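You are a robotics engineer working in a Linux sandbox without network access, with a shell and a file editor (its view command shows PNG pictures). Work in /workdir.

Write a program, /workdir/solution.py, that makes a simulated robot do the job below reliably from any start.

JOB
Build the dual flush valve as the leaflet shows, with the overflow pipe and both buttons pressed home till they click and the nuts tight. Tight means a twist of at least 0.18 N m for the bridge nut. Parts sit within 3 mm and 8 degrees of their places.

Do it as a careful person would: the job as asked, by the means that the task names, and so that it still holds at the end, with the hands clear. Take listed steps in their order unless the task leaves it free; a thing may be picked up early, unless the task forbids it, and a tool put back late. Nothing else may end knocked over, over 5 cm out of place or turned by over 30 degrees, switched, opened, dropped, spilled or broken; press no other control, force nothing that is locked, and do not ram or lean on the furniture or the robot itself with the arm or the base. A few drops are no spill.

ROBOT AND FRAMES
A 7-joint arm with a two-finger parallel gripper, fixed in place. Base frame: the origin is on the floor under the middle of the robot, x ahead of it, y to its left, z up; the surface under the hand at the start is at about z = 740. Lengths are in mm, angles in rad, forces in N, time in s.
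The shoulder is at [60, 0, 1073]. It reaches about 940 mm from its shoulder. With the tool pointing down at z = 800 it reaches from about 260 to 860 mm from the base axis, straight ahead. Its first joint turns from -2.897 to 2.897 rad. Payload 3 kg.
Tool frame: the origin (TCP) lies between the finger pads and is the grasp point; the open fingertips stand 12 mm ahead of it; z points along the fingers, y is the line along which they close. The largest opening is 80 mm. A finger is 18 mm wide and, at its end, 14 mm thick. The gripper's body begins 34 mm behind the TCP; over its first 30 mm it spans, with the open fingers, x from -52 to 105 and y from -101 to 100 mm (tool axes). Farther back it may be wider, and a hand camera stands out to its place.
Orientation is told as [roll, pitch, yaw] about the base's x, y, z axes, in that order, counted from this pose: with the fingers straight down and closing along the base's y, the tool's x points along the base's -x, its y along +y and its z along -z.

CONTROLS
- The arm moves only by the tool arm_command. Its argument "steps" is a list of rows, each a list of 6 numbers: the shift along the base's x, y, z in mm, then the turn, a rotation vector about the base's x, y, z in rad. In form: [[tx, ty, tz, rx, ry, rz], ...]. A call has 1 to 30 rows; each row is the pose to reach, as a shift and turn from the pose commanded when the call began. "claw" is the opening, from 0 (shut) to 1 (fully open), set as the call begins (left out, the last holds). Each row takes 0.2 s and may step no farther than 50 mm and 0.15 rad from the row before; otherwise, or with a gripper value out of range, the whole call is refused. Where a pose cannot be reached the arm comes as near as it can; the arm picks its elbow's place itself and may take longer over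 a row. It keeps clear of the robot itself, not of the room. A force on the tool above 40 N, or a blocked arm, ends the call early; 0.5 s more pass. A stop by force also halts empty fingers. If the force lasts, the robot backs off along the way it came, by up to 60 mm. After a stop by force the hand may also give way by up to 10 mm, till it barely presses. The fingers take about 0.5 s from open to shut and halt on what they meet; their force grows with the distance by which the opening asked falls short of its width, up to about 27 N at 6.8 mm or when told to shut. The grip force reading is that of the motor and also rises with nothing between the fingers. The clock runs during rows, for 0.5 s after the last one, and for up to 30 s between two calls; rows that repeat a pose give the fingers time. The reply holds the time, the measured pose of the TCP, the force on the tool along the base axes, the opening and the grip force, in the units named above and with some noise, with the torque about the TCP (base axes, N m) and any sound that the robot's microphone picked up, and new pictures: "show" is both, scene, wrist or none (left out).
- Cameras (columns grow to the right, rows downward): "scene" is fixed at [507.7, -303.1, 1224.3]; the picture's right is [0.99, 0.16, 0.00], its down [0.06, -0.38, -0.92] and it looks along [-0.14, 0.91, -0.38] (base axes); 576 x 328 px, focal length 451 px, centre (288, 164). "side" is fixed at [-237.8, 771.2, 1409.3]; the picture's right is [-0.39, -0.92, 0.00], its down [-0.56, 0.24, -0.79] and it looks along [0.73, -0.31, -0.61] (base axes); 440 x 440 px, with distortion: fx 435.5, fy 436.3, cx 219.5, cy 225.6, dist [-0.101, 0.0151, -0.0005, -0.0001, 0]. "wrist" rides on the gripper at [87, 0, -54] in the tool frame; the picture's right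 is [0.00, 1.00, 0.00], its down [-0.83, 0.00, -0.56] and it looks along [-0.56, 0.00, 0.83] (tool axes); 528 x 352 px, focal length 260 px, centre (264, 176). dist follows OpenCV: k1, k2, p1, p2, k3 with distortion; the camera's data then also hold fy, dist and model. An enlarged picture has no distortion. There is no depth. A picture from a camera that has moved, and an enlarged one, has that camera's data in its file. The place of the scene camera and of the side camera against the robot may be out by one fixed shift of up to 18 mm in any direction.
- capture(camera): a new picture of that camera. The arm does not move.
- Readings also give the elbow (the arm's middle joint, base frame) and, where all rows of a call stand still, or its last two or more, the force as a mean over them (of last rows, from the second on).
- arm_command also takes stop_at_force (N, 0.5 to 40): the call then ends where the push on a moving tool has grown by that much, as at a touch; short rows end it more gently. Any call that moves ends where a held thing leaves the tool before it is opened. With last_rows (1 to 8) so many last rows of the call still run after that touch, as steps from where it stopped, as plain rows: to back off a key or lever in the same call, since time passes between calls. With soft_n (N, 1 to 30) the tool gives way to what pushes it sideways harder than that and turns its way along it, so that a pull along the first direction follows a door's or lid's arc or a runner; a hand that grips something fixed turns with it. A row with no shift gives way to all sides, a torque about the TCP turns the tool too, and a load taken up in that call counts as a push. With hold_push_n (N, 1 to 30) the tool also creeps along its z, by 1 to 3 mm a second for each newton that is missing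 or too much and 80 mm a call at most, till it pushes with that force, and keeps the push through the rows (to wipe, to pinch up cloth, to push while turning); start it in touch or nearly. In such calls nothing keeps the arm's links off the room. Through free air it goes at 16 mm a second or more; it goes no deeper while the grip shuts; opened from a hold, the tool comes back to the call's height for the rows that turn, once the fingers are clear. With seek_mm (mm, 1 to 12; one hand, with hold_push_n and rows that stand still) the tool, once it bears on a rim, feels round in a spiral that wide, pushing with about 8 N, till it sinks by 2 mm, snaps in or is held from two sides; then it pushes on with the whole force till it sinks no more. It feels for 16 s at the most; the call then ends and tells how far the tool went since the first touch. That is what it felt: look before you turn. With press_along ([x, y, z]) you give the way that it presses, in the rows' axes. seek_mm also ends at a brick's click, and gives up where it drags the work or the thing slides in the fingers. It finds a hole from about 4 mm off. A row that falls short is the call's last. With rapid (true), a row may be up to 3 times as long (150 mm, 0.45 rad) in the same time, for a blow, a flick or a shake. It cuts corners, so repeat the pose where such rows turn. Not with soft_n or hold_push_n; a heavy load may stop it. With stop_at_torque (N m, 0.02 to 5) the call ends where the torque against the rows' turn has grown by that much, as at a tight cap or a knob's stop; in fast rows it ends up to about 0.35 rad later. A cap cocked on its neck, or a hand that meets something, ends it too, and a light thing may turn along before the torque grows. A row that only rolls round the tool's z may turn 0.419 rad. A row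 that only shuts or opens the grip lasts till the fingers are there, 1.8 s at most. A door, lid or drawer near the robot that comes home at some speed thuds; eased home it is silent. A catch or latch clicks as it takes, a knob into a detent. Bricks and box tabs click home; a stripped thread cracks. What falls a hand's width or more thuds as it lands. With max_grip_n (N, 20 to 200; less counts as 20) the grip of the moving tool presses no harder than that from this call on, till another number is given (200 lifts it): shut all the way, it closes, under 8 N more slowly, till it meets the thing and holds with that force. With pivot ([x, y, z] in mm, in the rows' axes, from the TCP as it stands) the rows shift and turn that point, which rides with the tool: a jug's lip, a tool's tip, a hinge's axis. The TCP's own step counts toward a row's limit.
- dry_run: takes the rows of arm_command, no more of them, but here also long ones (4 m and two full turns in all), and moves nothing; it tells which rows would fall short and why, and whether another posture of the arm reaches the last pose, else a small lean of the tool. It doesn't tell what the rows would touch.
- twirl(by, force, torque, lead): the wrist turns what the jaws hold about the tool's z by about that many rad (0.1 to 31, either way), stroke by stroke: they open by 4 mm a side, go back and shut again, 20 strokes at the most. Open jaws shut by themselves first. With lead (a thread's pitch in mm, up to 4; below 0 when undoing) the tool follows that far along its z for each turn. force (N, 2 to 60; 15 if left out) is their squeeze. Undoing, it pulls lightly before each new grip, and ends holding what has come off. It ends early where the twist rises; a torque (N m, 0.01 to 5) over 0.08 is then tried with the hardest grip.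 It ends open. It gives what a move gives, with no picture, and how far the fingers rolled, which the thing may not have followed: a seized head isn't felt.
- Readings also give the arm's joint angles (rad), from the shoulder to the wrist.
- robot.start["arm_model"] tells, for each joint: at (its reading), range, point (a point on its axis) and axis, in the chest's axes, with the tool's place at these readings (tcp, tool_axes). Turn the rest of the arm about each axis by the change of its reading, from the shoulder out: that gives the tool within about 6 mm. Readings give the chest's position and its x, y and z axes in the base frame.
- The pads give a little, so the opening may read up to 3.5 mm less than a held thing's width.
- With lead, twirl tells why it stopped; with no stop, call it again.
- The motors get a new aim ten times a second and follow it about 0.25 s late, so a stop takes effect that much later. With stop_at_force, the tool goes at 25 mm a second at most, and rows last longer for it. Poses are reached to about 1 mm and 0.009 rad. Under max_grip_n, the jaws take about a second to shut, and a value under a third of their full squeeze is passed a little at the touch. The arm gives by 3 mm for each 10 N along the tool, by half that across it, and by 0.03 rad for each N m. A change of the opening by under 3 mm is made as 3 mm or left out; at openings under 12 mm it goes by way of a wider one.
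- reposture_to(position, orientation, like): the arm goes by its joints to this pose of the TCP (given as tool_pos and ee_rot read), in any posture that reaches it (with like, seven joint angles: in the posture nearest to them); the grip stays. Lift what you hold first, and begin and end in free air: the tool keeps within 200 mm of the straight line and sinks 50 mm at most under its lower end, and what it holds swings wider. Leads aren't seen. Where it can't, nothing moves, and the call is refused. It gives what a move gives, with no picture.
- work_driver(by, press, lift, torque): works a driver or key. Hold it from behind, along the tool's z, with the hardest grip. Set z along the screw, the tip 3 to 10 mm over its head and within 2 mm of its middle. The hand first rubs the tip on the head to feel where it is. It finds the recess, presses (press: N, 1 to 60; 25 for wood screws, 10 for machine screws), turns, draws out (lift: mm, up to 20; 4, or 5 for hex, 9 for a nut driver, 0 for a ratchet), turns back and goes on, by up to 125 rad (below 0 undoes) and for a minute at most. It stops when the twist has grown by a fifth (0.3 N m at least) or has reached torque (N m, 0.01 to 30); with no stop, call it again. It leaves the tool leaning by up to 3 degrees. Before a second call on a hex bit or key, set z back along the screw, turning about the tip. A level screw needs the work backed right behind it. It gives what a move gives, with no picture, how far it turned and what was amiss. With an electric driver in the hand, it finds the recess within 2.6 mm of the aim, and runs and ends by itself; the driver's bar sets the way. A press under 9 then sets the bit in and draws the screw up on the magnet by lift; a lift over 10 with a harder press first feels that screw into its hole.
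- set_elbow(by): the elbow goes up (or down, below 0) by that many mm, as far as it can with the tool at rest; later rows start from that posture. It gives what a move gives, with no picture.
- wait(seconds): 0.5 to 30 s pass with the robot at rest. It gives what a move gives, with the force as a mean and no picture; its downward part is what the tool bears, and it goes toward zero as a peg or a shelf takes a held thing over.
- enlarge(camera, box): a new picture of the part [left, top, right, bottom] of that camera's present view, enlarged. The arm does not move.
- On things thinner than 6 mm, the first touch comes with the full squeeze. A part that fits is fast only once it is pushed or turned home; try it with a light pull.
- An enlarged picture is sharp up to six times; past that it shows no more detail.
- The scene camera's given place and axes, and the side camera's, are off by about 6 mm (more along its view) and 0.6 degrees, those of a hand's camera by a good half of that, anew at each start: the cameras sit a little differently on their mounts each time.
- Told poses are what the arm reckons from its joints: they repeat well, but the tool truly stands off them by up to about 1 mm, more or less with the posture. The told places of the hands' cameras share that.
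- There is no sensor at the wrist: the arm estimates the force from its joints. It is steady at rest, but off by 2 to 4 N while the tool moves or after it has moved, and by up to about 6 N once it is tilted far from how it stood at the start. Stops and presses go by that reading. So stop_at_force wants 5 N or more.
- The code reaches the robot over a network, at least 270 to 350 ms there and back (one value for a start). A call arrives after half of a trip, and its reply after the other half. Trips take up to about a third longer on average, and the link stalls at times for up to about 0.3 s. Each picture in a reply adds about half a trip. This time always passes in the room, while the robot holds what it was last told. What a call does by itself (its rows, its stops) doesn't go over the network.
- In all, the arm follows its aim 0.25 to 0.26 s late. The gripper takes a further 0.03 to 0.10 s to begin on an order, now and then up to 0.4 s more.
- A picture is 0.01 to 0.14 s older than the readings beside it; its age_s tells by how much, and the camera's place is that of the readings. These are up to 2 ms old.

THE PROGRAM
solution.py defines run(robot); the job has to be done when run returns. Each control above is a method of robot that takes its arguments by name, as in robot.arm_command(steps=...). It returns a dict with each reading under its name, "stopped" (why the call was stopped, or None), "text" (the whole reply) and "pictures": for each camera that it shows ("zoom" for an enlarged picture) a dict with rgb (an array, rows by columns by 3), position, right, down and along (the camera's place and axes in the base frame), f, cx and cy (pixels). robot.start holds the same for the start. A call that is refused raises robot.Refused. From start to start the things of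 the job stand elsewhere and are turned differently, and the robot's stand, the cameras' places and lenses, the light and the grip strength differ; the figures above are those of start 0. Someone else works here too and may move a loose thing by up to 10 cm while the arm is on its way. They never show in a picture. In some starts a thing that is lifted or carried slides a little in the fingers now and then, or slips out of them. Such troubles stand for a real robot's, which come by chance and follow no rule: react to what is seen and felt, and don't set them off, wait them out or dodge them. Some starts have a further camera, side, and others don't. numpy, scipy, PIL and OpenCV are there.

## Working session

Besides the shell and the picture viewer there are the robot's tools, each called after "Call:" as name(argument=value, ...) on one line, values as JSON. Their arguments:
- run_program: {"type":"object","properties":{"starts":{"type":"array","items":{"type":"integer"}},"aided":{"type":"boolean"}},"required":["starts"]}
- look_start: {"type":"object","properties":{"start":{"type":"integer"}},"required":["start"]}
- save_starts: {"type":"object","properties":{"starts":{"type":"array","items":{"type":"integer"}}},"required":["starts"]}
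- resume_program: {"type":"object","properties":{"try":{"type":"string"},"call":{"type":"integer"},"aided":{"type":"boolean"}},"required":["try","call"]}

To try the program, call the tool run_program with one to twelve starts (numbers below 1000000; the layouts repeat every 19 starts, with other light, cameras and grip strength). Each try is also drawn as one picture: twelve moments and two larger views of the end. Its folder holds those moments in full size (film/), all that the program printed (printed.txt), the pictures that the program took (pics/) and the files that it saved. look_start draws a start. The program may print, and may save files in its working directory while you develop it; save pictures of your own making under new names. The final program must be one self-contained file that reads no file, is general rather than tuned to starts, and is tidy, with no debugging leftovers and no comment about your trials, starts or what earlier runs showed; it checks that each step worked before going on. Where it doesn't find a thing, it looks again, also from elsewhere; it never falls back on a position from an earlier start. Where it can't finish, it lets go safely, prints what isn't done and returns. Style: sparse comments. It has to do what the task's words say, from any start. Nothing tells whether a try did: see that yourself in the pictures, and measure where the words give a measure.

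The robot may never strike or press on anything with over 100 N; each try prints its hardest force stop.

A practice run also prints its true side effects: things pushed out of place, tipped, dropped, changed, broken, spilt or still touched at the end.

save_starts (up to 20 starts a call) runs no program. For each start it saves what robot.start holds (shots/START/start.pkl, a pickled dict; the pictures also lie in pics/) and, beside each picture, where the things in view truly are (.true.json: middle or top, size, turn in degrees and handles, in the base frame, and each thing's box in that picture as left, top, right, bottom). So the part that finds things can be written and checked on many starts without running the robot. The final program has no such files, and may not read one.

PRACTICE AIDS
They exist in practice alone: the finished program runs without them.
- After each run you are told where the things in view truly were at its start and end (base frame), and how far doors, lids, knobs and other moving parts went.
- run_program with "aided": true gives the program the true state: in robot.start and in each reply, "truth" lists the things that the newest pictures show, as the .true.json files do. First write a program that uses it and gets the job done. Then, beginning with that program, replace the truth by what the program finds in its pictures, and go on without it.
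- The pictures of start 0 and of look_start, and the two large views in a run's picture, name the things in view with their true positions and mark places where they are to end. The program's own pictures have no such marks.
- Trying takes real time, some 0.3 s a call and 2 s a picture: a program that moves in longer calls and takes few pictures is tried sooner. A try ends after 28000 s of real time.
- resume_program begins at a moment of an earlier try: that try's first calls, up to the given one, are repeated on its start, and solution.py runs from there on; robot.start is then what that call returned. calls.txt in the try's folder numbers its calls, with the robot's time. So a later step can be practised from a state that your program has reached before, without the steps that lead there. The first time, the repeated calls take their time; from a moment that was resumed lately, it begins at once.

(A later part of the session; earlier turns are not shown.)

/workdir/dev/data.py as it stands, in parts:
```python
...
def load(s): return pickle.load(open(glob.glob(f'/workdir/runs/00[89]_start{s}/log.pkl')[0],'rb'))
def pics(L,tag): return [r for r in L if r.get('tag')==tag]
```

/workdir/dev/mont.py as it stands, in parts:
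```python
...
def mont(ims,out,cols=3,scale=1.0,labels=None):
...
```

```bash
cd /workdir; cat dev/p2_vision.py; cat dev/arm0.py; cat dev/data.py dev/mont.py dev/build.sh
```

```text
# ---------------------------------------------------------------- vision

BINS = 8
CAMERA_PLAY = vec(4, 4, 4, 0.006, 0.006, 0.006)


class View:
    """A picture of the hand camera; mount is the estimated error of the camera's told place."""

    def __init__(self, picture, mount, blind=()):
        self.rgb = picture["rgb"]
        self.size = np.array(self.rgb.shape[1::-1])
        self.f = picture["f"]
        self.c = vec(picture["cx"], picture["cy"]) - 0.5
        u, _, vt = np.linalg.svd(np.array([picture[k] for k in ("right", "down", "along")]))
        self.told = vec(*picture["position"]), u @ vt
        self.set_mount(mount)
        self.free = np.ones(self.rgb.shape[:2], np.uint8)
        for corners in blind:
            cv2.fillConvexPoly(self.free, cv2.convexHull(self.pixel(corners).astype(np.int32)), 0)
        self.cache = {}

    def set_mount(self, mount):
        self.eye = self.told[0] + mount[:3] @ self.told[1]
        self.axes = turn(mount[3:]).T @ self.told[1]

    def pixel(self, P):
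        q = (P - self.eye) @ self.axes.T
        return self.f * q[..., :2] / np.maximum(q[..., 2:], 1) + self.c

    def on_plane(self, uv, z):
        ray = np.append((uv - self.c) / self.f, 1) @ self.axes
        return self.eye + ray * (z - self.eye[2]) / min(ray[2], -1e-3)

    def scale(self, P):
        return self.f / max((P - self.eye) @ self.axes[2], 1)

    def shows(self, P, margin=2):
        uv = self.pixel(P)
        ok = ((uv > margin) & (uv < self.size - 1 - margin)).all(-1)
        j, i = np.clip(uv, 0, self.size - 1).astype(int).T
        return ok & (self.free[i, j] > 0)

    def outline(self, body):
        P, T, weight = body.edges(self.eye)
        uv = self.pixel(P)
        t = self.pixel(P + 0.1 * T) - uv
        t /= np.linalg.norm(t, axis=1)[:, None] + 1e-9
        return P, uv, np.c_[-t[:, 1], t[:, 0]], weight

    def slopes(self, shrink=1.0):
        if ("slopes", shrink) not in self.cache:
            image = self.rgb.astype(np.float32)
            if shrink > 1:
                image = cv2.resize(image, None, fx=1 / shrink, fy=1 / shrink, interpolation=cv2.INTER_AREA)
            image = cv2.GaussianBlur(image, (0, 0), 0.9 if shrink < 1.5 else 0.7)
            self.cache["slopes", shrink] = cv2.Sobel(image, -1, 1, 0) / 8, cv2.Sobel(image, -1, 0, 1) / 8
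        return self.cache["slopes", shrink]

    def responses(self, shrink):
        """For each direction, how near each pixel is to an edge that faces that way."""
        if ("responses", shrink) not in self.cache:
            gx, gy = self.slopes(shrink)
            xx, yy, xy = (gx * gx).sum(2), (gy * gy).sum(2), (gx * gy).sum(2)
            way = 0.5 * np.arctan2(2 * xy, xx - yy)
            size = np.sqrt(np.hypot(xx - yy, 2 * xy))
            v, u = np.indices(size.shape, np.float32)
            du, dv = np.cos(way), np.sin(way)
            sides = [cv2.remap(size, u + k * du, v + k * dv, cv2.INTER_LINEAR,
                               borderMode=cv2.BORDER_REPLICATE) for k in (-1, 1, -3, 3)]
            crest = (size >= sides[0]) & (size >= sides[1])
            sharp = (size - 0.8 * np.minimum(sides[2], sides[3]) - 2 * np.median(size)).clip(0)
            strength = crest * sharp / (sharp + 3)
            maps = []
            for k in range(BINS):
                m = (strength * np.cos(way - k * np.pi / BINS) ** 8).astype(np.float32)
                near = cv2.dilate(m, np.ones((3, 3)))
                maps.append(np.maximum.reduce([m, 0.8 * near, 0.35 * cv2.dilate(near, np.ones((3, 3)))]))
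            self.cache["responses", shrink] = np.array(maps)
        return self.cache["responses", shrink]

    def match(self, uv, normals, span):
        """Offsets along the normals to the likeliest edges, and their strengths."""
        s = np.arange(-span - 1, span + 2)
        xy = (uv[:, None] + s[:, None] * normals[:, None]).astype(np.float32)
        gx, gy = (cv2.remap(g, xy[..., 0], xy[..., 1], cv2.INTER_LINEAR) for g in self.slopes())
        nx, ny = normals[:, None, :1], normals[:, None, 1:]
        across = np.linalg.norm(gx * nx + gy * ny, axis=2)
        along = np.linalg.norm(gy * nx - gx * ny, axis=2)
        m = across[:, 1:-1]
        peak = (m >= across[:, :-2]) & (m >= across[:, 2:]) & (m > 2.5 * along[:, 1:-1]) & (m > 2.5)
        merit = peak * m / (m + 10) * np.exp(-0.5 * (s[1:-1] / (0.6 * span)) ** 2)
        i, k = np.arange(len(uv)), merit.argmax(1)
        a, b, c = across[i, k], across[i, k + 1], across[i, k + 2]
        offset = s[k + 1] + np.clip(0.5 * (a - c) / np.minimum(a - 2 * b + c, -1e-3), -0.5, 0.5)
        return offset, (merit[i, k] > 0) * b / (b + 8)


def gather(maps, layer, uv, shifts):
    """The maps' values at each point under each shift; 0 outside."""
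    h, w = maps.shape[1:]
    uv, shifts = np.rint(uv).astype(np.int32), np.rint(shifts).astype(np.int32)
    u, v = uv[:, 0] + shifts[:, :1], uv[:, 1] + shifts[:, 1:]
    inside = (u >= 0) & (u < w) & (v >= 0) & (v < h)
    return maps.take(layer * (h * w) + v * w + u, mode="clip") * inside


def unhidden(view, P, screens):
    ok = view.shows(P)
    for screen in screens:
        if ok.any():
            ok[ok] = ~screen.hides(P[ok], view.eye)
    return ok


def edge_scores(view, body, shifts, tolerance, screens=None):
    """How well the body's edges lie on the picture's, for each shift of the body."""
    centre = body.centre
    shrink = 2 ** max(0.0, round(2 * np.log2(tolerance * view.scale(centre))) / 2)
    P, uv, normals, weight = view.outline(body)
    if screens is not None:
        weight = weight * unhidden(view, P, screens)
    layer = np.rint(np.arctan2(normals[:, 1], normals[:, 0]) * BINS / np.pi).astype(np.int32) % BINS
    moves = view.pixel(centre + shifts) - view.pixel(centre)
    values = gather(view.responses(shrink), layer, (uv + 0.5) / shrink - 0.5, moves / shrink)
    return values @ (weight / (weight.sum() + 2)).astype(np.float32)


def refine(views, body, play, spans=(1.5, 1.0, 0.7, 0.5), screens=(), mount=None, guesses=None):
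    """Draws the body onto the pictures' edges. play: rows of the shifts and turns that it may make
    (one sigma each). With mount, that is fitted too. guesses: where each view shows the body."""
    n = len(play)
    sigma = np.r_[np.ones(n), CAMERA_PLAY if mount is not None else []]
    x = np.r_[np.zeros(n), mount if mount is not None else []]
    start = body

    def apply():
        move = x[:n] @ play
        if mount is not None:
            for view in views:
                view.set_mount(x[n:])
        return Body(start.shape, start.pose.turned(move[3:], start.centre).moved(move[:3]))

    for span in spans:
        terms = []
        for k, view in enumerate(views):
            P, uv, normals, weight = view.outline(body)
            ok = unhidden(view, P, screens)
            if ok.sum() < 5:
                continue
            P, uv, normals, weight = P[ok], uv[ok], normals[ok], weight[ok]
            pixels = max(2, round(span * view.scale(body.centre)))
            if guesses is not None:
                offset = normals @ (guesses[k] - view.pixel(body.centre))
            else:
                offset, strength = view.match(uv, normals, pixels)
                weight = weight * strength
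            terms.append((view, body.pose.into(P), uv + offset[:, None] * normals, normals, weight, pixels / 4))
        for _ in range(4):
            H, g = np.diag(sigma ** -2), -x / sigma ** 2
            for view, local, target, normals, weight, soft in terms:
                P = body.pose.out(local)
                q = (P - view.eye) @ view.axes.T
                error = ((target - view.pixel(P)) * normals).sum(1)
                a = np.c_[normals, -(normals * q[:, :2]).sum(1) / q[:, 2]] * view.f / q[:, 2:]
                pull = a @ view.axes
                J = np.c_[pull, np.cross(P - body.centre, pull)] @ play.T
                if mount is not None:
                    J = np.c_[J, -a, -np.cross(q, a)]
                w = weight / (1 + (error / soft) ** 2) / (4 * soft ** 2)
                H, g = H + J.T @ (J * w[:, None]), g + J.T @ (w * error)
            x = x + np.linalg.solve(H, g)
            body = apply()
    if mount is not None:
        mount[:] = x[n:]
    return body


def play(shift=(0, 0, 0), tilt=0.0, yaw=0.0):
    rows = np.diag(np.r_[shift, tilt, tilt, yaw])
    return rows[rows.any(1)]


def agreement(view, body, screens=(), within=0.4):
    """The share of the body's shown edges that the picture bears out, and the share that it shows."""
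    P, uv, normals, weight = view.outline(body)
    ok = unhidden(view, P, screens)
    if ok.sum() < 5:
        return 0.0, 0.0
    limit = max(1.0, within * view.scale(body.centre))
    offset, strength = view.match(uv[ok], normals[ok], int(limit + 1.5))
    good = np.minimum(2.5 * strength, 1) * (abs(offset) < limit)
    return float(good @ weight[ok] / weight[ok].sum()), float(weight[ok].sum() / weight.sum())


def find_stand(view, height):
    """The stand's rough pose: its dark base and white seat propose places, its edges decide."""
    cell, half = 2.5, 36
    t = np.arange(-240, 240) * cell
    P = view.on_plane(view.size * vec(0.5, 0.35), height + BASE_TOP) + t[None, :, None] * X + t[:, None, None] * Y
    uv = view.pixel(P).astype(np.float32)
    grey = cv2.remap(cv2.cvtColor(view.rgb, cv2.COLOR_RGB2GRAY), uv[..., 0], uv[..., 1], cv2.INTER_LINEAR)
    Q = grid(half * cell, cell, Y, X).reshape(2 * half + 1, 2 * half + 1, 3)
    proposals = []
    for yaw in np.arange(0, 180, 5) * DEG:
        x, y, _ = np.moveaxis(Q @ turn(Z * yaw), -1, 0)
        pattern = np.where((abs(x) < 80) & (abs(y) < 60), 60, 150)
        pattern[(np.hypot(x, y) < 34) | (np.hypot(abs(x) - POST_X, y) < 11)] = 210
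        likeness = cv2.matchTemplate(grey, pattern.astype(np.uint8), cv2.TM_CCOEFF_NORMED)
        for _ in range(2):
            _, score, _, (j, i) = cv2.minMaxLoc(likeness)
            proposals.append((score, P[i + half, j + half] - Z * BASE_TOP, yaw))
            cv2.circle(likeness, (j, i), half, 0, -1)
    best = 0.0, None
    shifts = grid(14, 2)
    for _, p, yaw in sorted(proposals, key=lambda c: -c[0])[:12]:
        for flip in (0, np.pi):
            stand = Body(WHOLE_STAND, Pose(p, turn(Z * (yaw + flip))))
            scores = edge_scores(view, stand, shifts, 2.5)
            if scores.max() > best[0]:
                best = scores.max(), stand.pose.moved(shifts[scores.argmax()])
    return best


def calibrate(views, jig, mount):
    """Fits the stand and the camera's mount together; returns the stand's pose and the agreement."""
    stand = Body(STAND, jig)
    free = play((10, 10, 6), yaw=0.1)
    for half, step in ((20, 2.0), (6, 1.0)):
        guesses = []
        for view in views:
            shifts = grid(half, step, *view.axes[:2])
            best = shifts[edge_scores(view, stand, shifts, step).argmax()]
            guesses.append(view.pixel(stand.centre + best))
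        stand = refine(views, stand, free, (8,), mount=mount, guesses=guesses)
        stand = refine(views, stand, free, (3, 2, 1.2), mount=mount)
    stand = refine(views, stand, free, (1, 0.7, 0.7), mount=mount)
    return stand.pose, min(agreement(view, stand)[0] for view in views)
import numpy as np, pickle
from scipy.spatial.transform import Rotation as Rot
R0=np.diag([-1.,1,-1]); Z=np.array([0,0,1.]); SH=np.array([60,0,1073.])
CAM=np.array([87,0,-54.]); CAX=np.array([[0,1,0],[-.8274,0,-.5617],[-.5617,0,.8274]])
def rv(w): return Rot.from_rotvec(w).as_matrix()
def unit(v): return v/max(np.linalg.norm(v),1e-9)
def rot_of(e): return Rot.from_euler('xyz',e).as_matrix()@R0
def eul(R): return Rot.from_matrix(R@R0.T).as_euler('xyz')
def tool(yaw,lean=0,towards=None):
    t=yaw if towards is None else towards
    return rv(lean*np.array([np.sin(t),-np.cos(t),0]))@rv(Z*yaw)@R0
def az(p): return np.arctan2(p[1]-SH[1],p[0]-SH[0])
def ik(p,R):
    z=R[:,2]; d=p-207*z-SH; h=unit(d*[1,1,0]); a5=unit(h-0.6*Z); 
    for i in range(25):
        side=np.cross(Z,h); n=np.cross(a5,z); q6=np.arctan2(np.linalg.norm(n),a5@z)
        u=unit(a5-(a5@z)*z)
        w=d-88*u; h=unit(w*[1,1,0]); D=np.linalg.norm(w); Dc=np.clip(D,150,719)
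        el=np.arcsin(w[2]/D); aw=np.arccos((392.8**2+Dc**2-326.6**2)/(2*392.8*Dc)); e5=el-aw-.2116
        a5=unit(a5+np.cos(e5)*h+np.sin(e5)*Z)
    sh=np.arccos((326.6**2+Dc**2-392.8**2)/(2*326.6*Dc)); q2=np.pi/2-el-sh-.2554; q4=np.pi/2-e5-q2
    side=np.cross(Z,h); q5=np.arctan2(np.cross(side,n)@a5,side@n); q7=np.arctan2(u@R[:,1],-u@R[:,0])
    if q7>2.36: q7-=2*np.pi
    return np.array([np.arctan2(h[1],h[0]),q2,0,q4,q5,q6,q7]),D
def reach(p,R):
    q,D=ik(p,R); return D<700 and q[5]>.2 and abs(q[4])<1.3 and -3.45<q[6]<1.85 and q[3]<2.8
def split(p,R):
    z=R[:,2]; n=np.cross(-Z,z); t=unit(n)*np.arctan2(np.linalg.norm(n),-z[2]); M=rv(-t)@R@R0
    a=az(p); return t,a+(np.arctan2(M[1,0],M[0,0])-a+2.36)%(2*np.pi)-2.36
class Arm:
    def __init__(s,robot):
        s.r=robot; s.log=[]; s.truth={}; s.take(robot.start)
    def take(s,r):
        s.last=r; s.p=np.array(r['tool_pos']); s.R=rot_of(r['ee_rot']); s.q=np.array(r['joint angles']); s.log.append(dict(r))
        if r.get('stopped') or 'out of reach' in r['text']: print('!!',len(s.log),r.get('stopped'),r.get('out of reach, approached as far as the arm can'))
        return r
    def go(s,p,R=None,step=45,**kw):
        R=s.R if R is None else R; p=np.array(p,float)
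        t0,y0=split(s.p,s.R); t1,y1=split(p,R); p0,Rs=s.p,s.R
        n=max(1,int(np.ceil(max(np.linalg.norm(p-p0)/step,np.hypot(y1-y0,np.linalg.norm(t1-t0))/0.135))))
        P=[(p0+(p-p0)*f,rv(t0+(t1-t0)*f)@rv(Z*(y0+(y1-y0)*f))@R0) for f in np.arange(1,n+1)/n]
        for i in range(0,n,20):
            ch=P[i:i+20]
            r=s.take(s.r.arm_command(steps=[list(np.r_[a-p0,Rot.from_matrix(b@Rs.T).as_rotvec()]) for a,b in ch],**kw)); p0,Rs=ch[-1]
        return r
    def snap(s,box,cam='wrist',**tag):
        r=dict(s.r.enlarge(camera=cam,box=[int(b) for b in box])); r.update(p=s.p,R=s.R,cam=cam,width=s.last['width'],**tag); s.log.append(r); return r
    def zoom(s,P,rad,cam='wrist',**tag):
        if cam=='wrist':
            q=CAX@((np.array(P)-s.p)@s.R-CAM); f,cx,cy,W,H=260,264,176,528,352
        else:
            m=s.r.start['pictures'][cam]; d=np.array(P)-m['position']; q=np.array([d@m['right'],d@m['down'],d@m['along']]); f,cx,cy=m['f'],m['cx'],m['cy'];H,W=m['rgb'].shape[:2]
        u,v=f*q[0]/q[2]+cx,f*q[1]/q[2]+cy; h=np.clip(f*rad/q[2],H/12,H/2); w=h*W/H
        u=np.clip(u,w,W-w);v=np.clip(v,h,H-h)
        return s.snap([u-w,v-h,u+w,v+h],cam,**tag)
    def aim(s,P,R,dist,row=0):
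        al=R@(unit(np.array([0,row,1.]))@CAX); return np.array(P)-al*dist-R@CAM
    def save(s): pickle.dump(s.log,open('log.pkl','wb'))
import pickle,glob,numpy as np
def load(s): return pickle.load(open(glob.glob(f'/workdir/runs/00[89]_start{s}/log.pkl')[0],'rb'))
def pics(L,tag): return [r for r in L if r.get('tag')==tag]
import sys
from PIL import Image, ImageDraw
def mont(ims,out,cols=3,scale=1.0,labels=None):
    ims=[Image.open(i).convert('RGB') if isinstance(i,str) else (i if isinstance(i,Image.Image) else Image.fromarray(i)) for i in ims]
    w=max(i.size[0] for i in ims);h=max(i.size[1] for i in ims)
    rows=(len(ims)+cols-1)//cols
    W=Image.new('RGB',(w*cols,h*rows))
    for k,i in enumerate(ims):
        W.paste(i,((k%cols)*w,(k//cols)*h))
        if labels: ImageDraw.Draw(W).text(((k%cols)*w+3,(k//cols)*h+2),str(labels[k]),fill=(255,0,255))
    if scale!=1: W=W.resize((int(W.size[0]*scale),int(W.size[1]*scale)),Image.LANCZOS)
    W.save(out)
if __name__=='__main__':
    mont(sys.argv[4:],sys.argv[1],int(sys.argv[2]),float(sys.argv[3]),[f.split('/')[-1][:-4] for f in sys.argv[4:]])
cd /workdir/dev; cat p[0-9]_*.py > lib.py
```

```bash
cd /workdir; cat dev/measure.py dev/m1.py dev/m2.py dev/t1.py; cat solution.py; cat tab.py; ls runs; ls shots | head -50; ls start0/pics
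```

```text
import numpy as np, cv2, pickle, sys
from scipy.spatial.transform import Rotation as Rot
from scipy.optimize import least_squares
sys.path.insert(0,'/workdir/dev')
from mont import mont
def rv(w): return Rot.from_rotvec(w).as_matrix()
class View:
    def __init__(s,pic):
        s.rgb=pic['rgb']; im=cv2.GaussianBlur(s.rgb.astype(np.float32),(0,0),0.8)
        s.gx=cv2.Sobel(im,-1,1,0)/8; s.gy=cv2.Sobel(im,-1,0,1)/8
        s.C0=np.array(pic['position']); A=np.array([pic['right'],pic['down'],pic['along']]); u,_,v=np.linalg.svd(A); s.A0=u@v
        s.f=pic['f']; s.c=np.array([pic['cx'],pic['cy']])-0.5; s.set(np.zeros(6))
    def set(s,cal): s.C=s.C0+cal[:3]@s.A0; s.A=rv(cal[3:6]).T@s.A0
    def px(s,X):
        q=(X-s.C)@s.A.T; return s.f*q[...,:2]/q[...,2:]+s.c
def samples(lathes,C,n=40):
    P=[];T=[];W=[]
    for cx,cy,prof in lathes:
        prof=np.array(prof,float); o=np.array([cx,cy,0]); c=C-o
        ph=np.arange(n)*2*np.pi/n
        for r,z in prof:
            if r>0:
                P.append(np.c_[r*np.cos(ph),r*np.sin(ph),z+0*ph]+o);T.append(np.c_[-np.sin(ph),np.cos(ph),0*ph])
        for (r0,z0),(r1,z1) in zip(prof[:-1],prof[1:]):
            if abs(z1-z0)<1e-6 or z1<z0: continue
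            k=(r0+(r1-r0)/(z1-z0)*(c[2]-z0))/np.hypot(*c[:2]); k=np.clip(k,-1,1)
            t=(np.arange(10)+.5)/10
            for sg in(1,-1):
                a=np.arctan2(c[1],c[0])+sg*np.arccos(k); e=np.array([np.cos(a),np.sin(a),0])
                p0=r0*e+[0,0,z0];p1=r1*e+[0,0,z1]
                P.append(p0+t[:,None]*(p1-p0)+o);T.append(np.tile((p1-p0)/np.linalg.norm(p1-p0),(10,1)))
    return np.vstack(P),np.vstack(T)
def visible(lathes,P,C):
    d=C-P; d/=np.linalg.norm(d,axis=1)[:,None]; t=np.r_[np.arange(.5,10,.5),np.arange(10,200,2)]
    X=P[:,None]+t[None,:,None]*d[:,None]; ok=np.ones(len(P),bool)
    for cx,cy,prof in lathes:
        m=np.zeros((2000,400),np.uint8); pr=np.array(prof,float)
        cv2.fillPoly(m,[np.round((pr+[0,10])*10).astype(np.int32)],1); m=cv2.erode(m,np.ones((5,5)))
        i=np.clip((X[...,2]+10)*10,0,1999).round().astype(int); j=np.clip(np.hypot(X[...,0]-cx,X[...,1]-cy)*10,0,399).round().astype(int)
        ok&=~m[i,j].any(1).astype(bool)
    return ok
def match(v,uv,n,L):
    s=np.arange(-L-1,L+2); xy=(uv[:,None]+s[None,:,None]*n[:,None]).astype(np.float32)
    gx=cv2.remap(v.gx,xy[...,0],xy[...,1],cv2.INTER_LINEAR);gy=cv2.remap(v.gy,xy[...,0],xy[...,1],cv2.INTER_LINEAR)
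    gn=np.linalg.norm(gx*n[:,None,0:1]+gy*n[:,None,1:2],axis=2);gt=np.linalg.norm(-gx*n[:,None,1:2]+gy*n[:,None,0:1],axis=2)
    m=gn[:,1:-1]; pk=(m>=gn[:,:-2])&(m>=gn[:,2:])&(m>2.5*gt[:,1:-1])&(m>3)
    sc=pk*m/(m+10)*np.exp(-.5*(s[1:-1]/(.6*L))**2); k=sc.argmax(1); i=np.arange(len(k))
    a,b,c=gn[i,k],gn[i,k+1],gn[i,k+2]
    off=s[k+1]+np.clip(.5*(a-c)/np.minimum(a-2*b+c,-1e-3),-.5,.5)
    return off,(sc[i,k]>0)*b/(b+10)
def solve(views,model,par,sig,Ls=(16,12,8,6,4,3,3),out=None,nv=0.25):
    names=list(par); x0=np.array([par[k] for k in names],float); sg=np.array([sig.get(k,2.) for k in names])
    x0=np.r_[x0,np.zeros(3*len(views))]; sg=np.r_[sg,nv*np.ones(3*len(views))]; x=x0.copy()
    def geo(x,vi):
        d=dict(zip(names,x)); v=views[vi]; cal=np.array([d[k] for k in('tx','ty','tz','rx','ry','rz')]); cal[:3]+=x[len(names)+3*vi:][:3]; v.set(cal)
        la=model(d); p=np.array([d['x'],d['y'],d['z']]); R=rv([d.get('ax',0),d.get('ay',0),0])@rv([0,0,d.get('yaw',0)])
        C=(v.C-p)@R; P,T=samples(la,C); return la,C,P,P@R.T+p,T@R.T
    for L in Ls:
        M=[]
        for vi,v in enumerate(views):
            la,C,P,X,T=geo(x,vi); uv=v.px(X); t=v.px(X+.05*T)-uv; t/=np.linalg.norm(t,axis=1)[:,None]; n=np.c_[-t[:,1],t[:,0]]
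            ok=visible(la,P,C)&(uv>2).all(1)&(uv<np.array(v.rgb.shape[1::-1])-3).all(1)
            off,w=match(v,uv,n,L); M.append((ok&(w>0),uv+off[:,None]*n,n,w,ok))
        def res(x):
            r=[]
            for vi,v in enumerate(views):
                ok,tg,n,w,_=M[vi]; e=((v.px(geo(x,vi)[3])-tg)*n).sum(1)[ok]; c=L/5
                r.append(np.sign(e)*c*np.sqrt(np.log1p((e/c)**2))*w[ok])
            return np.r_[np.concatenate(r),(x-x0)/sg]
        x=least_squares(res,x,x_scale=sg,max_nfev=6).x
    ims=[]
    for vi,v in enumerate(views):
        uv=v.px(geo(x,vi)[3]); im=cv2.resize(v.rgb,None,fx=2,fy=2,interpolation=cv2.INTER_CUBIC)
        for u,o,o2 in zip(uv,M[vi][0],M[vi][4]):
            if o2: cv2.circle(im,tuple(int(round(a)) for a in (u*2+.5)*16),24,(255,0,0) if o else (255,0,255),-1,cv2.LINE_AA,4)
        ims.append(im)
    e=np.concatenate([((v.px(geo(x,vi)[3])-M[vi][1])*M[vi][2]).sum(1)[M[vi][0]] for vi,v in enumerate(views)])
    print('n',len(e),'mad',np.median(abs(e)).round(2),'viewshift',np.abs(x[len(names):]).max().round(2))
    return dict(zip(names,x)),ims
CS=dict(tx=3,ty=3,tz=3,rx=.006,ry=.006,rz=.006)
def show(d): print({k:round(float(v),4 if k in('rx','ry','rz','yaw','ax','ay') else 2) for k,v in d.items()})
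from measure import *
from data import *
for s in (int(sys.argv[1]),):
    L=load(s); S=L[0]['S']
    V=[View(r['pictures']['zoom']) for r in pics(L,'cal')]
    par=dict(tx=0,ty=0,tz=0,rx=0,ry=0,rz=0,x=S[0],y=S[1],z=749,yaw=L[0]['yaw'],zb=14,r1=34,z1=19.5,r2=23,z2=29.5,rs=5,zs=100,rs2=3,cs=3,px=56,rc=11,zc=22,rp=7,zp=134,rt=4,zt=165,rt2=3,sy=52,ro=16.5,ri=12.3,zo=34)
    def model(d):
        g=type('o',(),d); zb=g.zb
        pil=[(0,zb),(g.rc,zb),(g.rc,g.zc),(g.rp,g.zc),(g.rp,g.zp),(g.rt,g.zp),(g.rt,g.zt-1),(g.rt2,g.zt),(0,g.zt)]
        return [(0,0,[(0,zb),(g.r1,zb),(g.r1,g.z1),(g.r2,g.z1),(g.r2,g.z2),(g.rs,g.z2),(g.rs,g.zs-g.cs),(g.rs2,g.zs),(0,g.zs)]),
          (g.px,0,pil),(-g.px,0,pil),(0,g.sy,[(g.ri,zb),(g.ro,zb),(g.ro,g.zo),(g.ri,g.zo)])]
    sig=dict({k:.01 for k in par},**CS,yaw=.02,z=1,x=3,y=3)
    d,ims=solve(V,model,par,sig,Ls=(16,12,8,5))
    sig=dict(CS,yaw=.02,z=2,zt=.01,x=5,y=5)
    d,ims=solve(V,model,d,sig,Ls=(4,3,3,2))
    show(d)
from measure import *
L=[r for r in pickle.load(open('/workdir/runs/007_start0/log.pkl','rb')) if r.get('cam')]
ims=[]
for r in L:
    v=View(r['pictures']['zoom']); im=cv2.resize((255*(v.rgb/255.)**.6).astype(np.uint8),None,fx=1.5,fy=1.5,interpolation=cv2.INTER_CUBIC); w=r['width']/2
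    B=[((-32,32),(-102,102),(-100,-34)),((-52,-30),(-20,20),(-85,-34)),((72,105),(-13,13),(-80,-45)),((-44,44),(-44,44),(-160,-100))]
    for s in(1,-1): B+=[((-9,9),(s*w,s*(w+14)),(-10,12)),((-10.5,10.5),(s*w,s*(w+26)),(-34,-10))]
    for b in (B if r['cam']=='scene' else B[4:]):
        c=np.array([[x,y,z] for x in b[0] for y in b[1] for z in b[2]])@r['R'].T+r['p']; u=(v.px(c)+.5)*1.5
        for i in range(8):
            for k in(1,2,4):
                if not i&k: cv2.line(im,tuple(u[i].astype(int)),tuple(u[i|k].astype(int)),(255,0,0),1)
    ims.append(im)
mont([ims[i] for i in (0,4,1,5,9,11)],'/workdir/v1.png',2,.95)
from lib import *
from data import *
import time
out={}
for s in range(19):
    L=load(s); S=L[0]['S']; t=time.time(); mount=np.zeros(6)
    sc=0; rs=np.random.RandomState(s); jig=Pose(S+rs.randn(3)*[5,5,0],turn(Z*(L[0]['yaw']+rs.uniform(-.06,.06))))
    e0=(jig.p-S).round(1),round((turn_of(jig.R)[2]-L[0]['yaw'])/DEG,1); t1=time.time()
    V=[View(r['pictures']['zoom'],mount) for r in pics(L,'cal')]
    jig,ag=calibrate(V,jig,mount); out[s]=(jig.p,jig.R,mount)
    print(s,round(sc,2),*e0,'|',(jig.p-S).round(1),round((turn_of(jig.R)[2]-L[0]['yaw'])/DEG,2),round(ag,2),mount[:3].round(1),(mount[3:]*1e3).round(1),round(t1-t,1),round(time.time()-t1,1))
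pickle.dump(out,open('cal.pkl','wb'))
import sys; sys.path.insert(0,'/workdir/dev')
from arm0 import *
D=np.radians
def run(robot):
    a=Arm(robot)
    T={}
    for t in robot.start['truth']: T[(t['name'],tuple(t['centre']))]=t
    b=[t for t in T.values() if t['name']=='flush seal'][0]; yaw=D(b['yaw']); RS=rv(Z*yaw)
    S=np.array(b['centre'])-RS@[-140,30.4,12]
    a.log[0]['S']=S; a.log[0]['yaw']=yaw
    h=unit((a.p-SH)*[1,1,0]); p=SH*[1,1,0]+h*460+Z*1130
    for dy in (0,):
        a.go(p,tool(az(p)+dy)); a.snap([0,0,528,352],tag='first')
    def tiles(tag):
        a.snap([0,0,528,352],tag=tag+'full')
        for box in ([0,0,264,176],[264,0,528,176],[0,110,264,286],[264,110,528,286]): a.snap(box,tag=tag)
    for x in (-170,170):
        R=tool(yaw+D(90)); p=S+RS@[x,-250,330]-R@CAM
        a.go(p,R); tiles('fwd')
    for dy,lean,dist in ((-60,0,300),(-15,15,330),(30,-10,260),(75,0,340),(120,15,280),(165,20,270)):
        P=S+Z*85; R=tool(az(S)+D(dy),D(lean),az(S)); p=a.aim(P,R,dist)
        if not reach(p,R): R=tool(az(S)+D(dy),D(lean+10),az(S)); p=a.aim(P,R,dist)
        if p[2]<960: p=a.aim(P,R,dist+(960-p[2])*1.3)
        a.go(p,R); a.zoom(P,80,tag='cal')
    for x in (-200,0,200):
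        P=S+RS@[x,130,390]; y=min(yaw+D(260),az(P)+D(185)); R=tool(y,D(20),az(P)); p=P-R@CAM
        if not reach(p,R): print('unreach',ik(p,R))
        a.go(p,R); tiles('rev')
    for t in sorted(T.values(),key=lambda t:az(np.array(t['centre']))):
        if 'flush valve' in t['name'] or 'towel' in t['name']: continue
        P=np.array(t['centre']); rad=max(t['size'])*0.55+18
        for dy in (-35,35):
            for row,k in ((0,1),(.15,1),(.25,.6),(.3,.3)):
                R=tool(az(P)+D(dy*k)); al=R@(unit(np.array([0,row,1.]))@CAX)
                p=a.aim(P,R,(945+54-P[2])/-al[2],row)
                if reach(p,R): break
            a.go(p,R); a.zoom(P,rad,tag='close',thing=t)
    a.save()
import json,glob,pickle,numpy as np,sys
for s in map(int,sys.argv[1:]):
    T={}
    for f in sorted(glob.glob(f'shots/{s}/pics/*.true.json')):
        for t in json.load(open(f))['things']:
            T[(t['name'],tuple(t['centre']))]=t
    d=pickle.load(open(f'shots/{s}/start.pkl','rb'))
    b=[t for t in T.values() if t['name']=='flush seal'][0]
    a=np.radians(b['yaw']);R=np.array([[np.cos(a),np.sin(a)],[-np.sin(a),np.cos(a)]])
    st=np.array(b['centre'][:2])-R.T@[-140,18.4]
    z0=b['foot_top_z'][0]-10
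    print('start',s,d['tool_pos'],len(d['pictures']),'stand',st.round(),'r%d'%np.hypot(*st),b['yaw'],z0,'n',len(T))
    out=[]
    for k,t in sorted(T.items()):
        if t is b or 'flush valve' in t['name'] or 'foot_top_z' not in t: continue
        l=R@(np.array(t['centre'][:2])-st)
        nm={'ballast ring':'ring','blue push rod':'Brod','green push rod':'Grod','bridge nut':'nut','large float':'Lfl','small float':'Sfl','large flush button':'Lbt','small flush button':'Sbt','lift tube':'tube','overflow pipe':'pipe','valve bridge':'br'}.get(t['name'],t['name'])
        out.append('%s(%d,%d r%d%s%s%s)'%(nm,*l,np.hypot(*t['centre'][:2]),' z%d'%(t['centre'][2]-z0) if t['foot_top_z'][0]!=z0 or t['tilt'] else '',' T%d'%t['tilt'] if t['tilt'] else '',' y%d'%((t['yaw']-b['yaw']+180)%360-180) if 'bridge'==t['name'][-6:] else ''))
    print('    ',' '.join(out))
002_start1
003_start0
005_start0
006_start0
006_start1
007_start0
008_start0
008_start1
008_start2
008_start3
008_start4
008_start5
008_start6
008_start7
008_start8
008_start9
009_start10
009_start11
009_start12
009_start13
009_start14
009_start15
009_start16
009_start17
009_start18
0
1
10
1000
1001
1002
11
12
13
14
15
16
17
18
19
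2
20
21
22
23
24
25
26
3
38
39
4
40
5
5000
5001
6
7
8
9
000_scene.json
000_scene.png
000_side.json
000_side.png
000_wrist.json
000_wrist.png
```

View /workdir/start0/pics/000_scene.png

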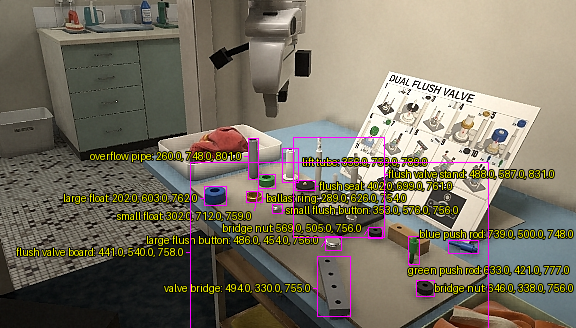

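View /workdir/start0/pics/000_side.png

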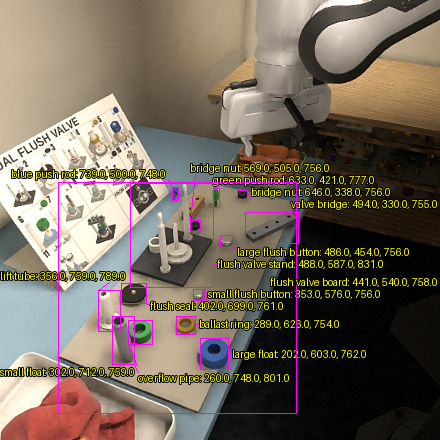

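```bash
cd /workdir/dev; cat > v0.py <<'E'
from data import *
from mont import mont
import sys
L=load(int(sys.argv[1]))
C=pics(L,'close')
mont([r['pictures']['zoom']['rgb'] for r in C[::2]],'/workdir/v1.png',4,.7,[r['thing']['name'] for r in C[::2]])
mont([r['pictures']['zoom']['rgb'] for r in pics(L,'fwdfull')+pics(L,'revfull')+pics(L,'first')],'/workdir/v2.png',3,1)
for r in C[::2]: print(r['thing'])
E
python3 v0.py 3; cd ..; python3 tab.py $(seq 0 18)
```

```text
{'name': 'blue push rod', 'centre': [663.0, 284.0, 777.0], 'size': [16.0, 16.0, 56.0], 'yaw': -169.0, 'tilt': 0, 'foot_top_z': [749.0, 805.0]}
{'name': 'large flush button', 'centre': [745.0, 337.0, 756.0], 'size': [30.0, 30.0, 14.0], 'yaw': 169.0, 'tilt': 0, 'foot_top_z': [749.0, 763.0]}
{'name': 'valve bridge', 'centre': [590.0, 276.0, 755.0], 'size': [144.0, 32.0, 12.0], 'yaw': 138.0, 'tilt': 0, 'foot_top_z': [749.0, 761.0]}
{'name': 'bridge nut', 'centre': [746.0, 422.0, 756.0], 'size': [28.0, 28.0, 15.0], 'yaw': -178.0, 'tilt': 0, 'foot_top_z': [749.0, 764.0]}
{'name': 'lift tube', 'centre': [535.0, 385.0, 789.0], 'size': [42.0, 42.0, 80.0], 'yaw': 50.0, 'tilt': 0, 'foot_top_z': [749.0, 829.0]}
{'name': 'green push rod', 'centre': [386.0, 417.0, 777.0], 'size': [16.0, 16.0, 56.0], 'yaw': -101.0, 'tilt': 0, 'foot_top_z': [749.0, 805.0]}
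{'name': 'bridge nut', 'centre': [407.0, 511.0, 756.0], 'size': [28.0, 28.0, 15.0], 'yaw': 115.0, 'tilt': 0, 'foot_top_z': [749.0, 764.0]}
{'name': 'flush seal', 'centre': [472.0, 628.0, 761.0], 'size': [52.0, 52.0, 5.0], 'yaw': -45.0, 'tilt': 0, 'foot_top_z': [759.0, 764.0]}
{'name': 'small flush button', 'centre': [342.0, 447.0, 756.0], 'size': [22.0, 22.0, 14.0], 'yaw': 72.0, 'tilt': 0, 'foot_top_z': [749.0, 763.0]}
{'name': 'small float', 'centre': [418.0, 713.0, 759.0], 'size': [42.0, 42.0, 20.0], 'yaw': 32.0, 'tilt': 0, 'foot_top_z': [749.0, 769.0]}
{'name': 'ballast ring', 'centre': [307.0, 499.0, 754.0], 'size': [38.0, 38.0, 11.0], 'yaw': 170.0, 'tilt': 0, 'foot_top_z': [749.0, 760.0]}
{'name': 'large float', 'centre': [329.0, 573.0, 762.0], 'size': [50.0, 50.0, 26.0], 'yaw': 51.0, 'tilt': 0, 'foot_top_z': [749.0, 775.0]}
{'name': 'overflow pipe', 'centre': [331.0, 677.0, 801.0], 'size': [24.0, 24.0, 105.0], 'yaw': -45.0, 'tilt': 0, 'foot_top_z': [749.0, 854.0]}
start 0 [385.2, 406.4, 1046.1] 3 stand [488. 587.] r763 -45.0 749.0 n 15
     ring(-168,-113 r689) Brod(239,115 r892 z-1 T90) nut(115,0 r760) nut(287,-64 r729) Grod(219,-14 r760) Lfl(-213,-190 r635) Lbt(92,-95 r665) tube(-214,28 r838) pipe(-275,-47 r791) Sfl(-219,-43 r773) Sbt(-87,-103 r675) br(185,-177 r594 y-32)
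start 1 [180.6, 389.7, 1060.2] 3 stand [276. 587.] r648 -45.0 749.0 n 15
     ring(-166,-77 r658) Brod(-172,77 r792 z19) nut(-103,-200 r522) nut(94,-96 r529) Grod(301,-15 r600) Lfl(-33,-186 r493) Lbt(292,44 r658) tube(-237,131 r871 z7 T97) pipe(-275,-47 r749) Sfl(-188,-214 r568 z8 T21) Sbt(138,87 r702 z2 T86) br(190,-183 r427 y171)
start 2 [137.0, 481.0, 1057.5] 3 stand [523. 551.] r759 -45.0 749.0 n 13
     ring(155,-89 r683) Brod(37,-106 r652) nut(-82,-135 r631) nut(202,-222 r567 z5 T90) Grod(234,-74 r717) Lfl(-248,-159 r657) Lbt(111,79 r843 z5 T32) tube(-231,50 r848) pipe(-275,-45 r772) Sfl(-165,-66 r717) Sbt(123,29 r795) br(103,-192 r573 y-6)
start 3 [424.5, 45.7, 1010.6] 3 stand [558. 516.] r759 -45.0 749.0 n 13
     ring(-165,-189 r585) Brod(238,-89 r721) nut(-103,-110 r653) nut(199,66 r857) Grod(-51,-191 r568) Lfl(-202,-121 r660) Lbt(258,5 r817) tube(76,-108 r659) pipe(-274,-46 r753) Sfl(-238,40 r826) Sbt(-103,-201 r562) br(192,-147 r651 y-177)
start 4 [384.1, 295.9, 1036.4] 3 stand [523. 481.] r710 -45.0 749.0 n 15
     ring(-227,38 r773) Brod(120,101 r824 z0 T78) nut(20,-95 r616) nut(275,-198 r595) Grod(127,-24 r703) Lfl(-234,-151 r595) Lbt(282,-51 r728) tube(-111,-205 r510) pipe(-274,-46 r706) Sfl(-41,-125 r584) Sbt(268,-101 r677) br(166,-156 r586 y172)
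start 5 [403.2, 78.3, 1095.4] 3 stand [558. 445.] r713 -45.0 749.0 n 13
     ring(-230,-181 r549) Brod(294,-29 r775) nut(135,-96 r648) nut(142,-20 r723) Grod(-137,114 r825 z-1 T90) Lfl(-28,-204 r507) Lbt(276,21 r813) tube(-217,-11 r711) pipe(-275,-45 r691) Sfl(-123,-212 r498 z8 T23) Sbt(-111,-43 r666) br(189,-161 r610 y0)
start 6 [421.4, 272.1, 1043.9] 3 stand [488. 587.] r763 -45.0 749.0 n 16
     ring(-50,-111 r660) Brod(7,-206 r557) nut(246,9 r789) nut(301,14 r808) Grod(224,-202 r579) Lfl(-219,-197 r632) Lbt(173,-10 r756) tube(-221,50 r861) pipe(-275,-47 r791) Sfl(-193,-82 r727) Sbt(259,-94 r692) br(128,-178 r584 y176)
start 7 [388.9, 130.5, 1007.6] 3 stand [710.  20.] r709 -90.0 749.0 n 15
     ring(-183,-192 r555) Brod(115,-82 r634) nut(192,-47 r683) nut(314,-44 r727) Grod(100,-212 r503 z19) Lfl(-50,-149 r564) Lbt(269,-213 r554 z4 T28) tube(-224,8 r758) pipe(-275,-46 r725) Sfl(-125,-73 r652) Sbt(188,-107 r625) br(190,-161 r573 y0)
start 8 [432.6, 184.7, 1002.2] 3 stand [417. 516.] r663 -45.0 749.0 n 16
     ring(-101,-124 r562) Brod(307,-7 r693) nut(-113,-54 r632) nut(239,-106 r578) Grod(143,54 r717) Lfl(-207,-113 r613) Lbt(133,-82 r580) tube(-241,8 r737) pipe(-274,-46 r703) Sfl(-65,-188 r490) Sbt(70,-95 r564) towel basket(455,-82 r694 z8) br(108,-149 r511 y-3)
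start 9 [55.9, 551.8, 1107.1] 3 stand [523. 551.] r759 -45.0 749.0 n 13
     ring(-118,-103 r669) Brod(-43,-148 r614) nut(188,-213 r571 z3 T45) nut(260,-86 r714) Grod(123,46 r812) Lfl(-229,-104 r700) Lbt(178,-96 r681) tube(-231,70 r866) pipe(-275,-45 r772) Sfl(-301,-210 r635 z9 T26) Sbt(-92,-170 r599) br(189,-161 r621 y0)
start 10 [466.2, 163.6, 1022.9] 3 stand [452. 551.] r712 -45.0 749.0 n 16
     ring(-14,-115 r600) Brod(-104,-131 r603) nut(270,-27 r710) nut(296,26 r769) Grod(274,-100 r642) Lfl(-248,-199 r601) Lbt(124,-79 r632) tube(-214,28 r790) pipe(-275,-45 r747) Sfl(-137,-197 r552) Sbt(38,-100 r609) towel basket(454,-81 r736 z8) br(113,-180 r530 y151)
start 11 [219.0, 439.3, 1002.4] 3 stand [488. 587.] r763 -45.0 749.0 n 15
     ring(-123,-84 r702) Brod(140,-106 r657) nut(-114,80 r860 z3 T46) nut(134,70 r833) Grod(280,-104 r688) Lfl(-50,-154 r617) Lbt(260,55 r837) tube(-209,-100 r716) pipe(-275,-47 r791) Sfl(-238,-213 r627 z8 T22) Sbt(243,-53 r728) br(133,-163 r600 y178)
start 12 [374.4, 307.7, 1002.2] 3 stand [452. 551.] r712 -45.0 749.0 n 16
     ring(-301,-212 r620 z4 T23) Brod(-118,-31 r703) nut(-34,-120 r597) nut(127,-214 r498 z3 T41) Grod(205,82 r802 z19) Lfl(-212,-140 r634) Lbt(51,-115 r594) tube(-213,-7 r757) pipe(-275,-45 r747) Sfl(-95,-204 r531) Sbt(203,-45 r677) br(189,-161 r560 y0)
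start 13 [19.0, 488.4, 1037.7] 3 stand [417. 587.] r720 -45.0 749.0 n 13
     ring(-176,-214 r577 z3 T22) Brod(151,-76 r634) nut(309,-44 r691) nut(244,72 r791) Grod(39,-91 r623) Lfl(-66,-183 r558) Lbt(224,-67 r650) tube(-215,-68 r723) pipe(-274,-46 r771) Sfl(-131,-80 r677) Sbt(292,24 r753) br(141,-169 r540 y161)
start 14 [509.9, 68.2, 1023.7] 3 stand [523. 481.] r710 -45.0 749.0 n 15
     ring(-160,-185 r540) Brod(275,26 r797) nut(141,-19 r711) nut(217,-61 r693) Grod(312,12 r799) Lfl(-235,-167 r580) Lbt(287,-41 r739) tube(-152,-118 r603) pipe(-274,-46 r706) Sfl(-71,-202 r508) Sbt(-26,-108 r601) towel basket(455,-82 r793 z8) br(207,-190 r570 y2)
start 15 [375.8, 306.9, 1016.9] 3 stand [488. 516.] r710 -45.0 749.0 n 15
     ring(-75,-161 r556) Brod(86,-103 r609) nut(77,-213 r499 z4 T49) nut(113,13 r729) Grod(181,60 r787) Lfl(-233,-114 r646) Lbt(-18,-120 r590) tube(-210,-2 r743) pipe(-275,-47 r725) Sfl(-125,-98 r628) Sbt(309,-18 r749) br(190,-161 r573 y0)
start 16 [334.6, 351.4, 1083.8] 3 stand [452. 410.] r610 -45.0 749.0 n 16
     ring(-151,-110 r513) Brod(295,38 r724) nut(292,-86 r614) nut(188,83 r726 z0 T19) Grod(-114,-40 r574) Lfl(-238,-192 r466) Lbt(265,-36 r644) tube(-79,-109 r502) pipe(-274,-46 r613) Sfl(-218,-86 r555) Sbt(-24,-96 r512) br(181,-172 r485 y166)
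start 17 [472.0, 81.5, 1026.8] 3 stand [382. 551.] r670 -45.0 749.0 n 15
     ring(-223,8 r751) Brod(243,33 r704) nut(-129,-200 r522) nut(268,82 r757 z0 T19) Grod(296,-28 r655) Lfl(-235,-180 r596) Lbt(263,-104 r573) tube(-198,-67 r672) pipe(-275,-46 r729) Sfl(-51,-144 r542) Sbt(73,-106 r555) towel basket(454,-81 r668 z8) br(189,-161 r503 y0)
start 18 [-68.0, 488.9, 1074.8] 3 stand [382. 551.] r670 -45.0 749.0 n 13
     ring(-57,-154 r534) Brod(69,-100 r561) nut(228,-81 r588) nut(120,83 r743 z1 T18) Grod(106,21 r681) Lfl(-246,-101 r667) Lbt(192,-22 r641) tube(-241,-178 r601) pipe(-275,-46 r729) Sfl(-121,-183 r533) Sbt(276,82 r758 z2 T33) br(189,-161 r503 y0)
```

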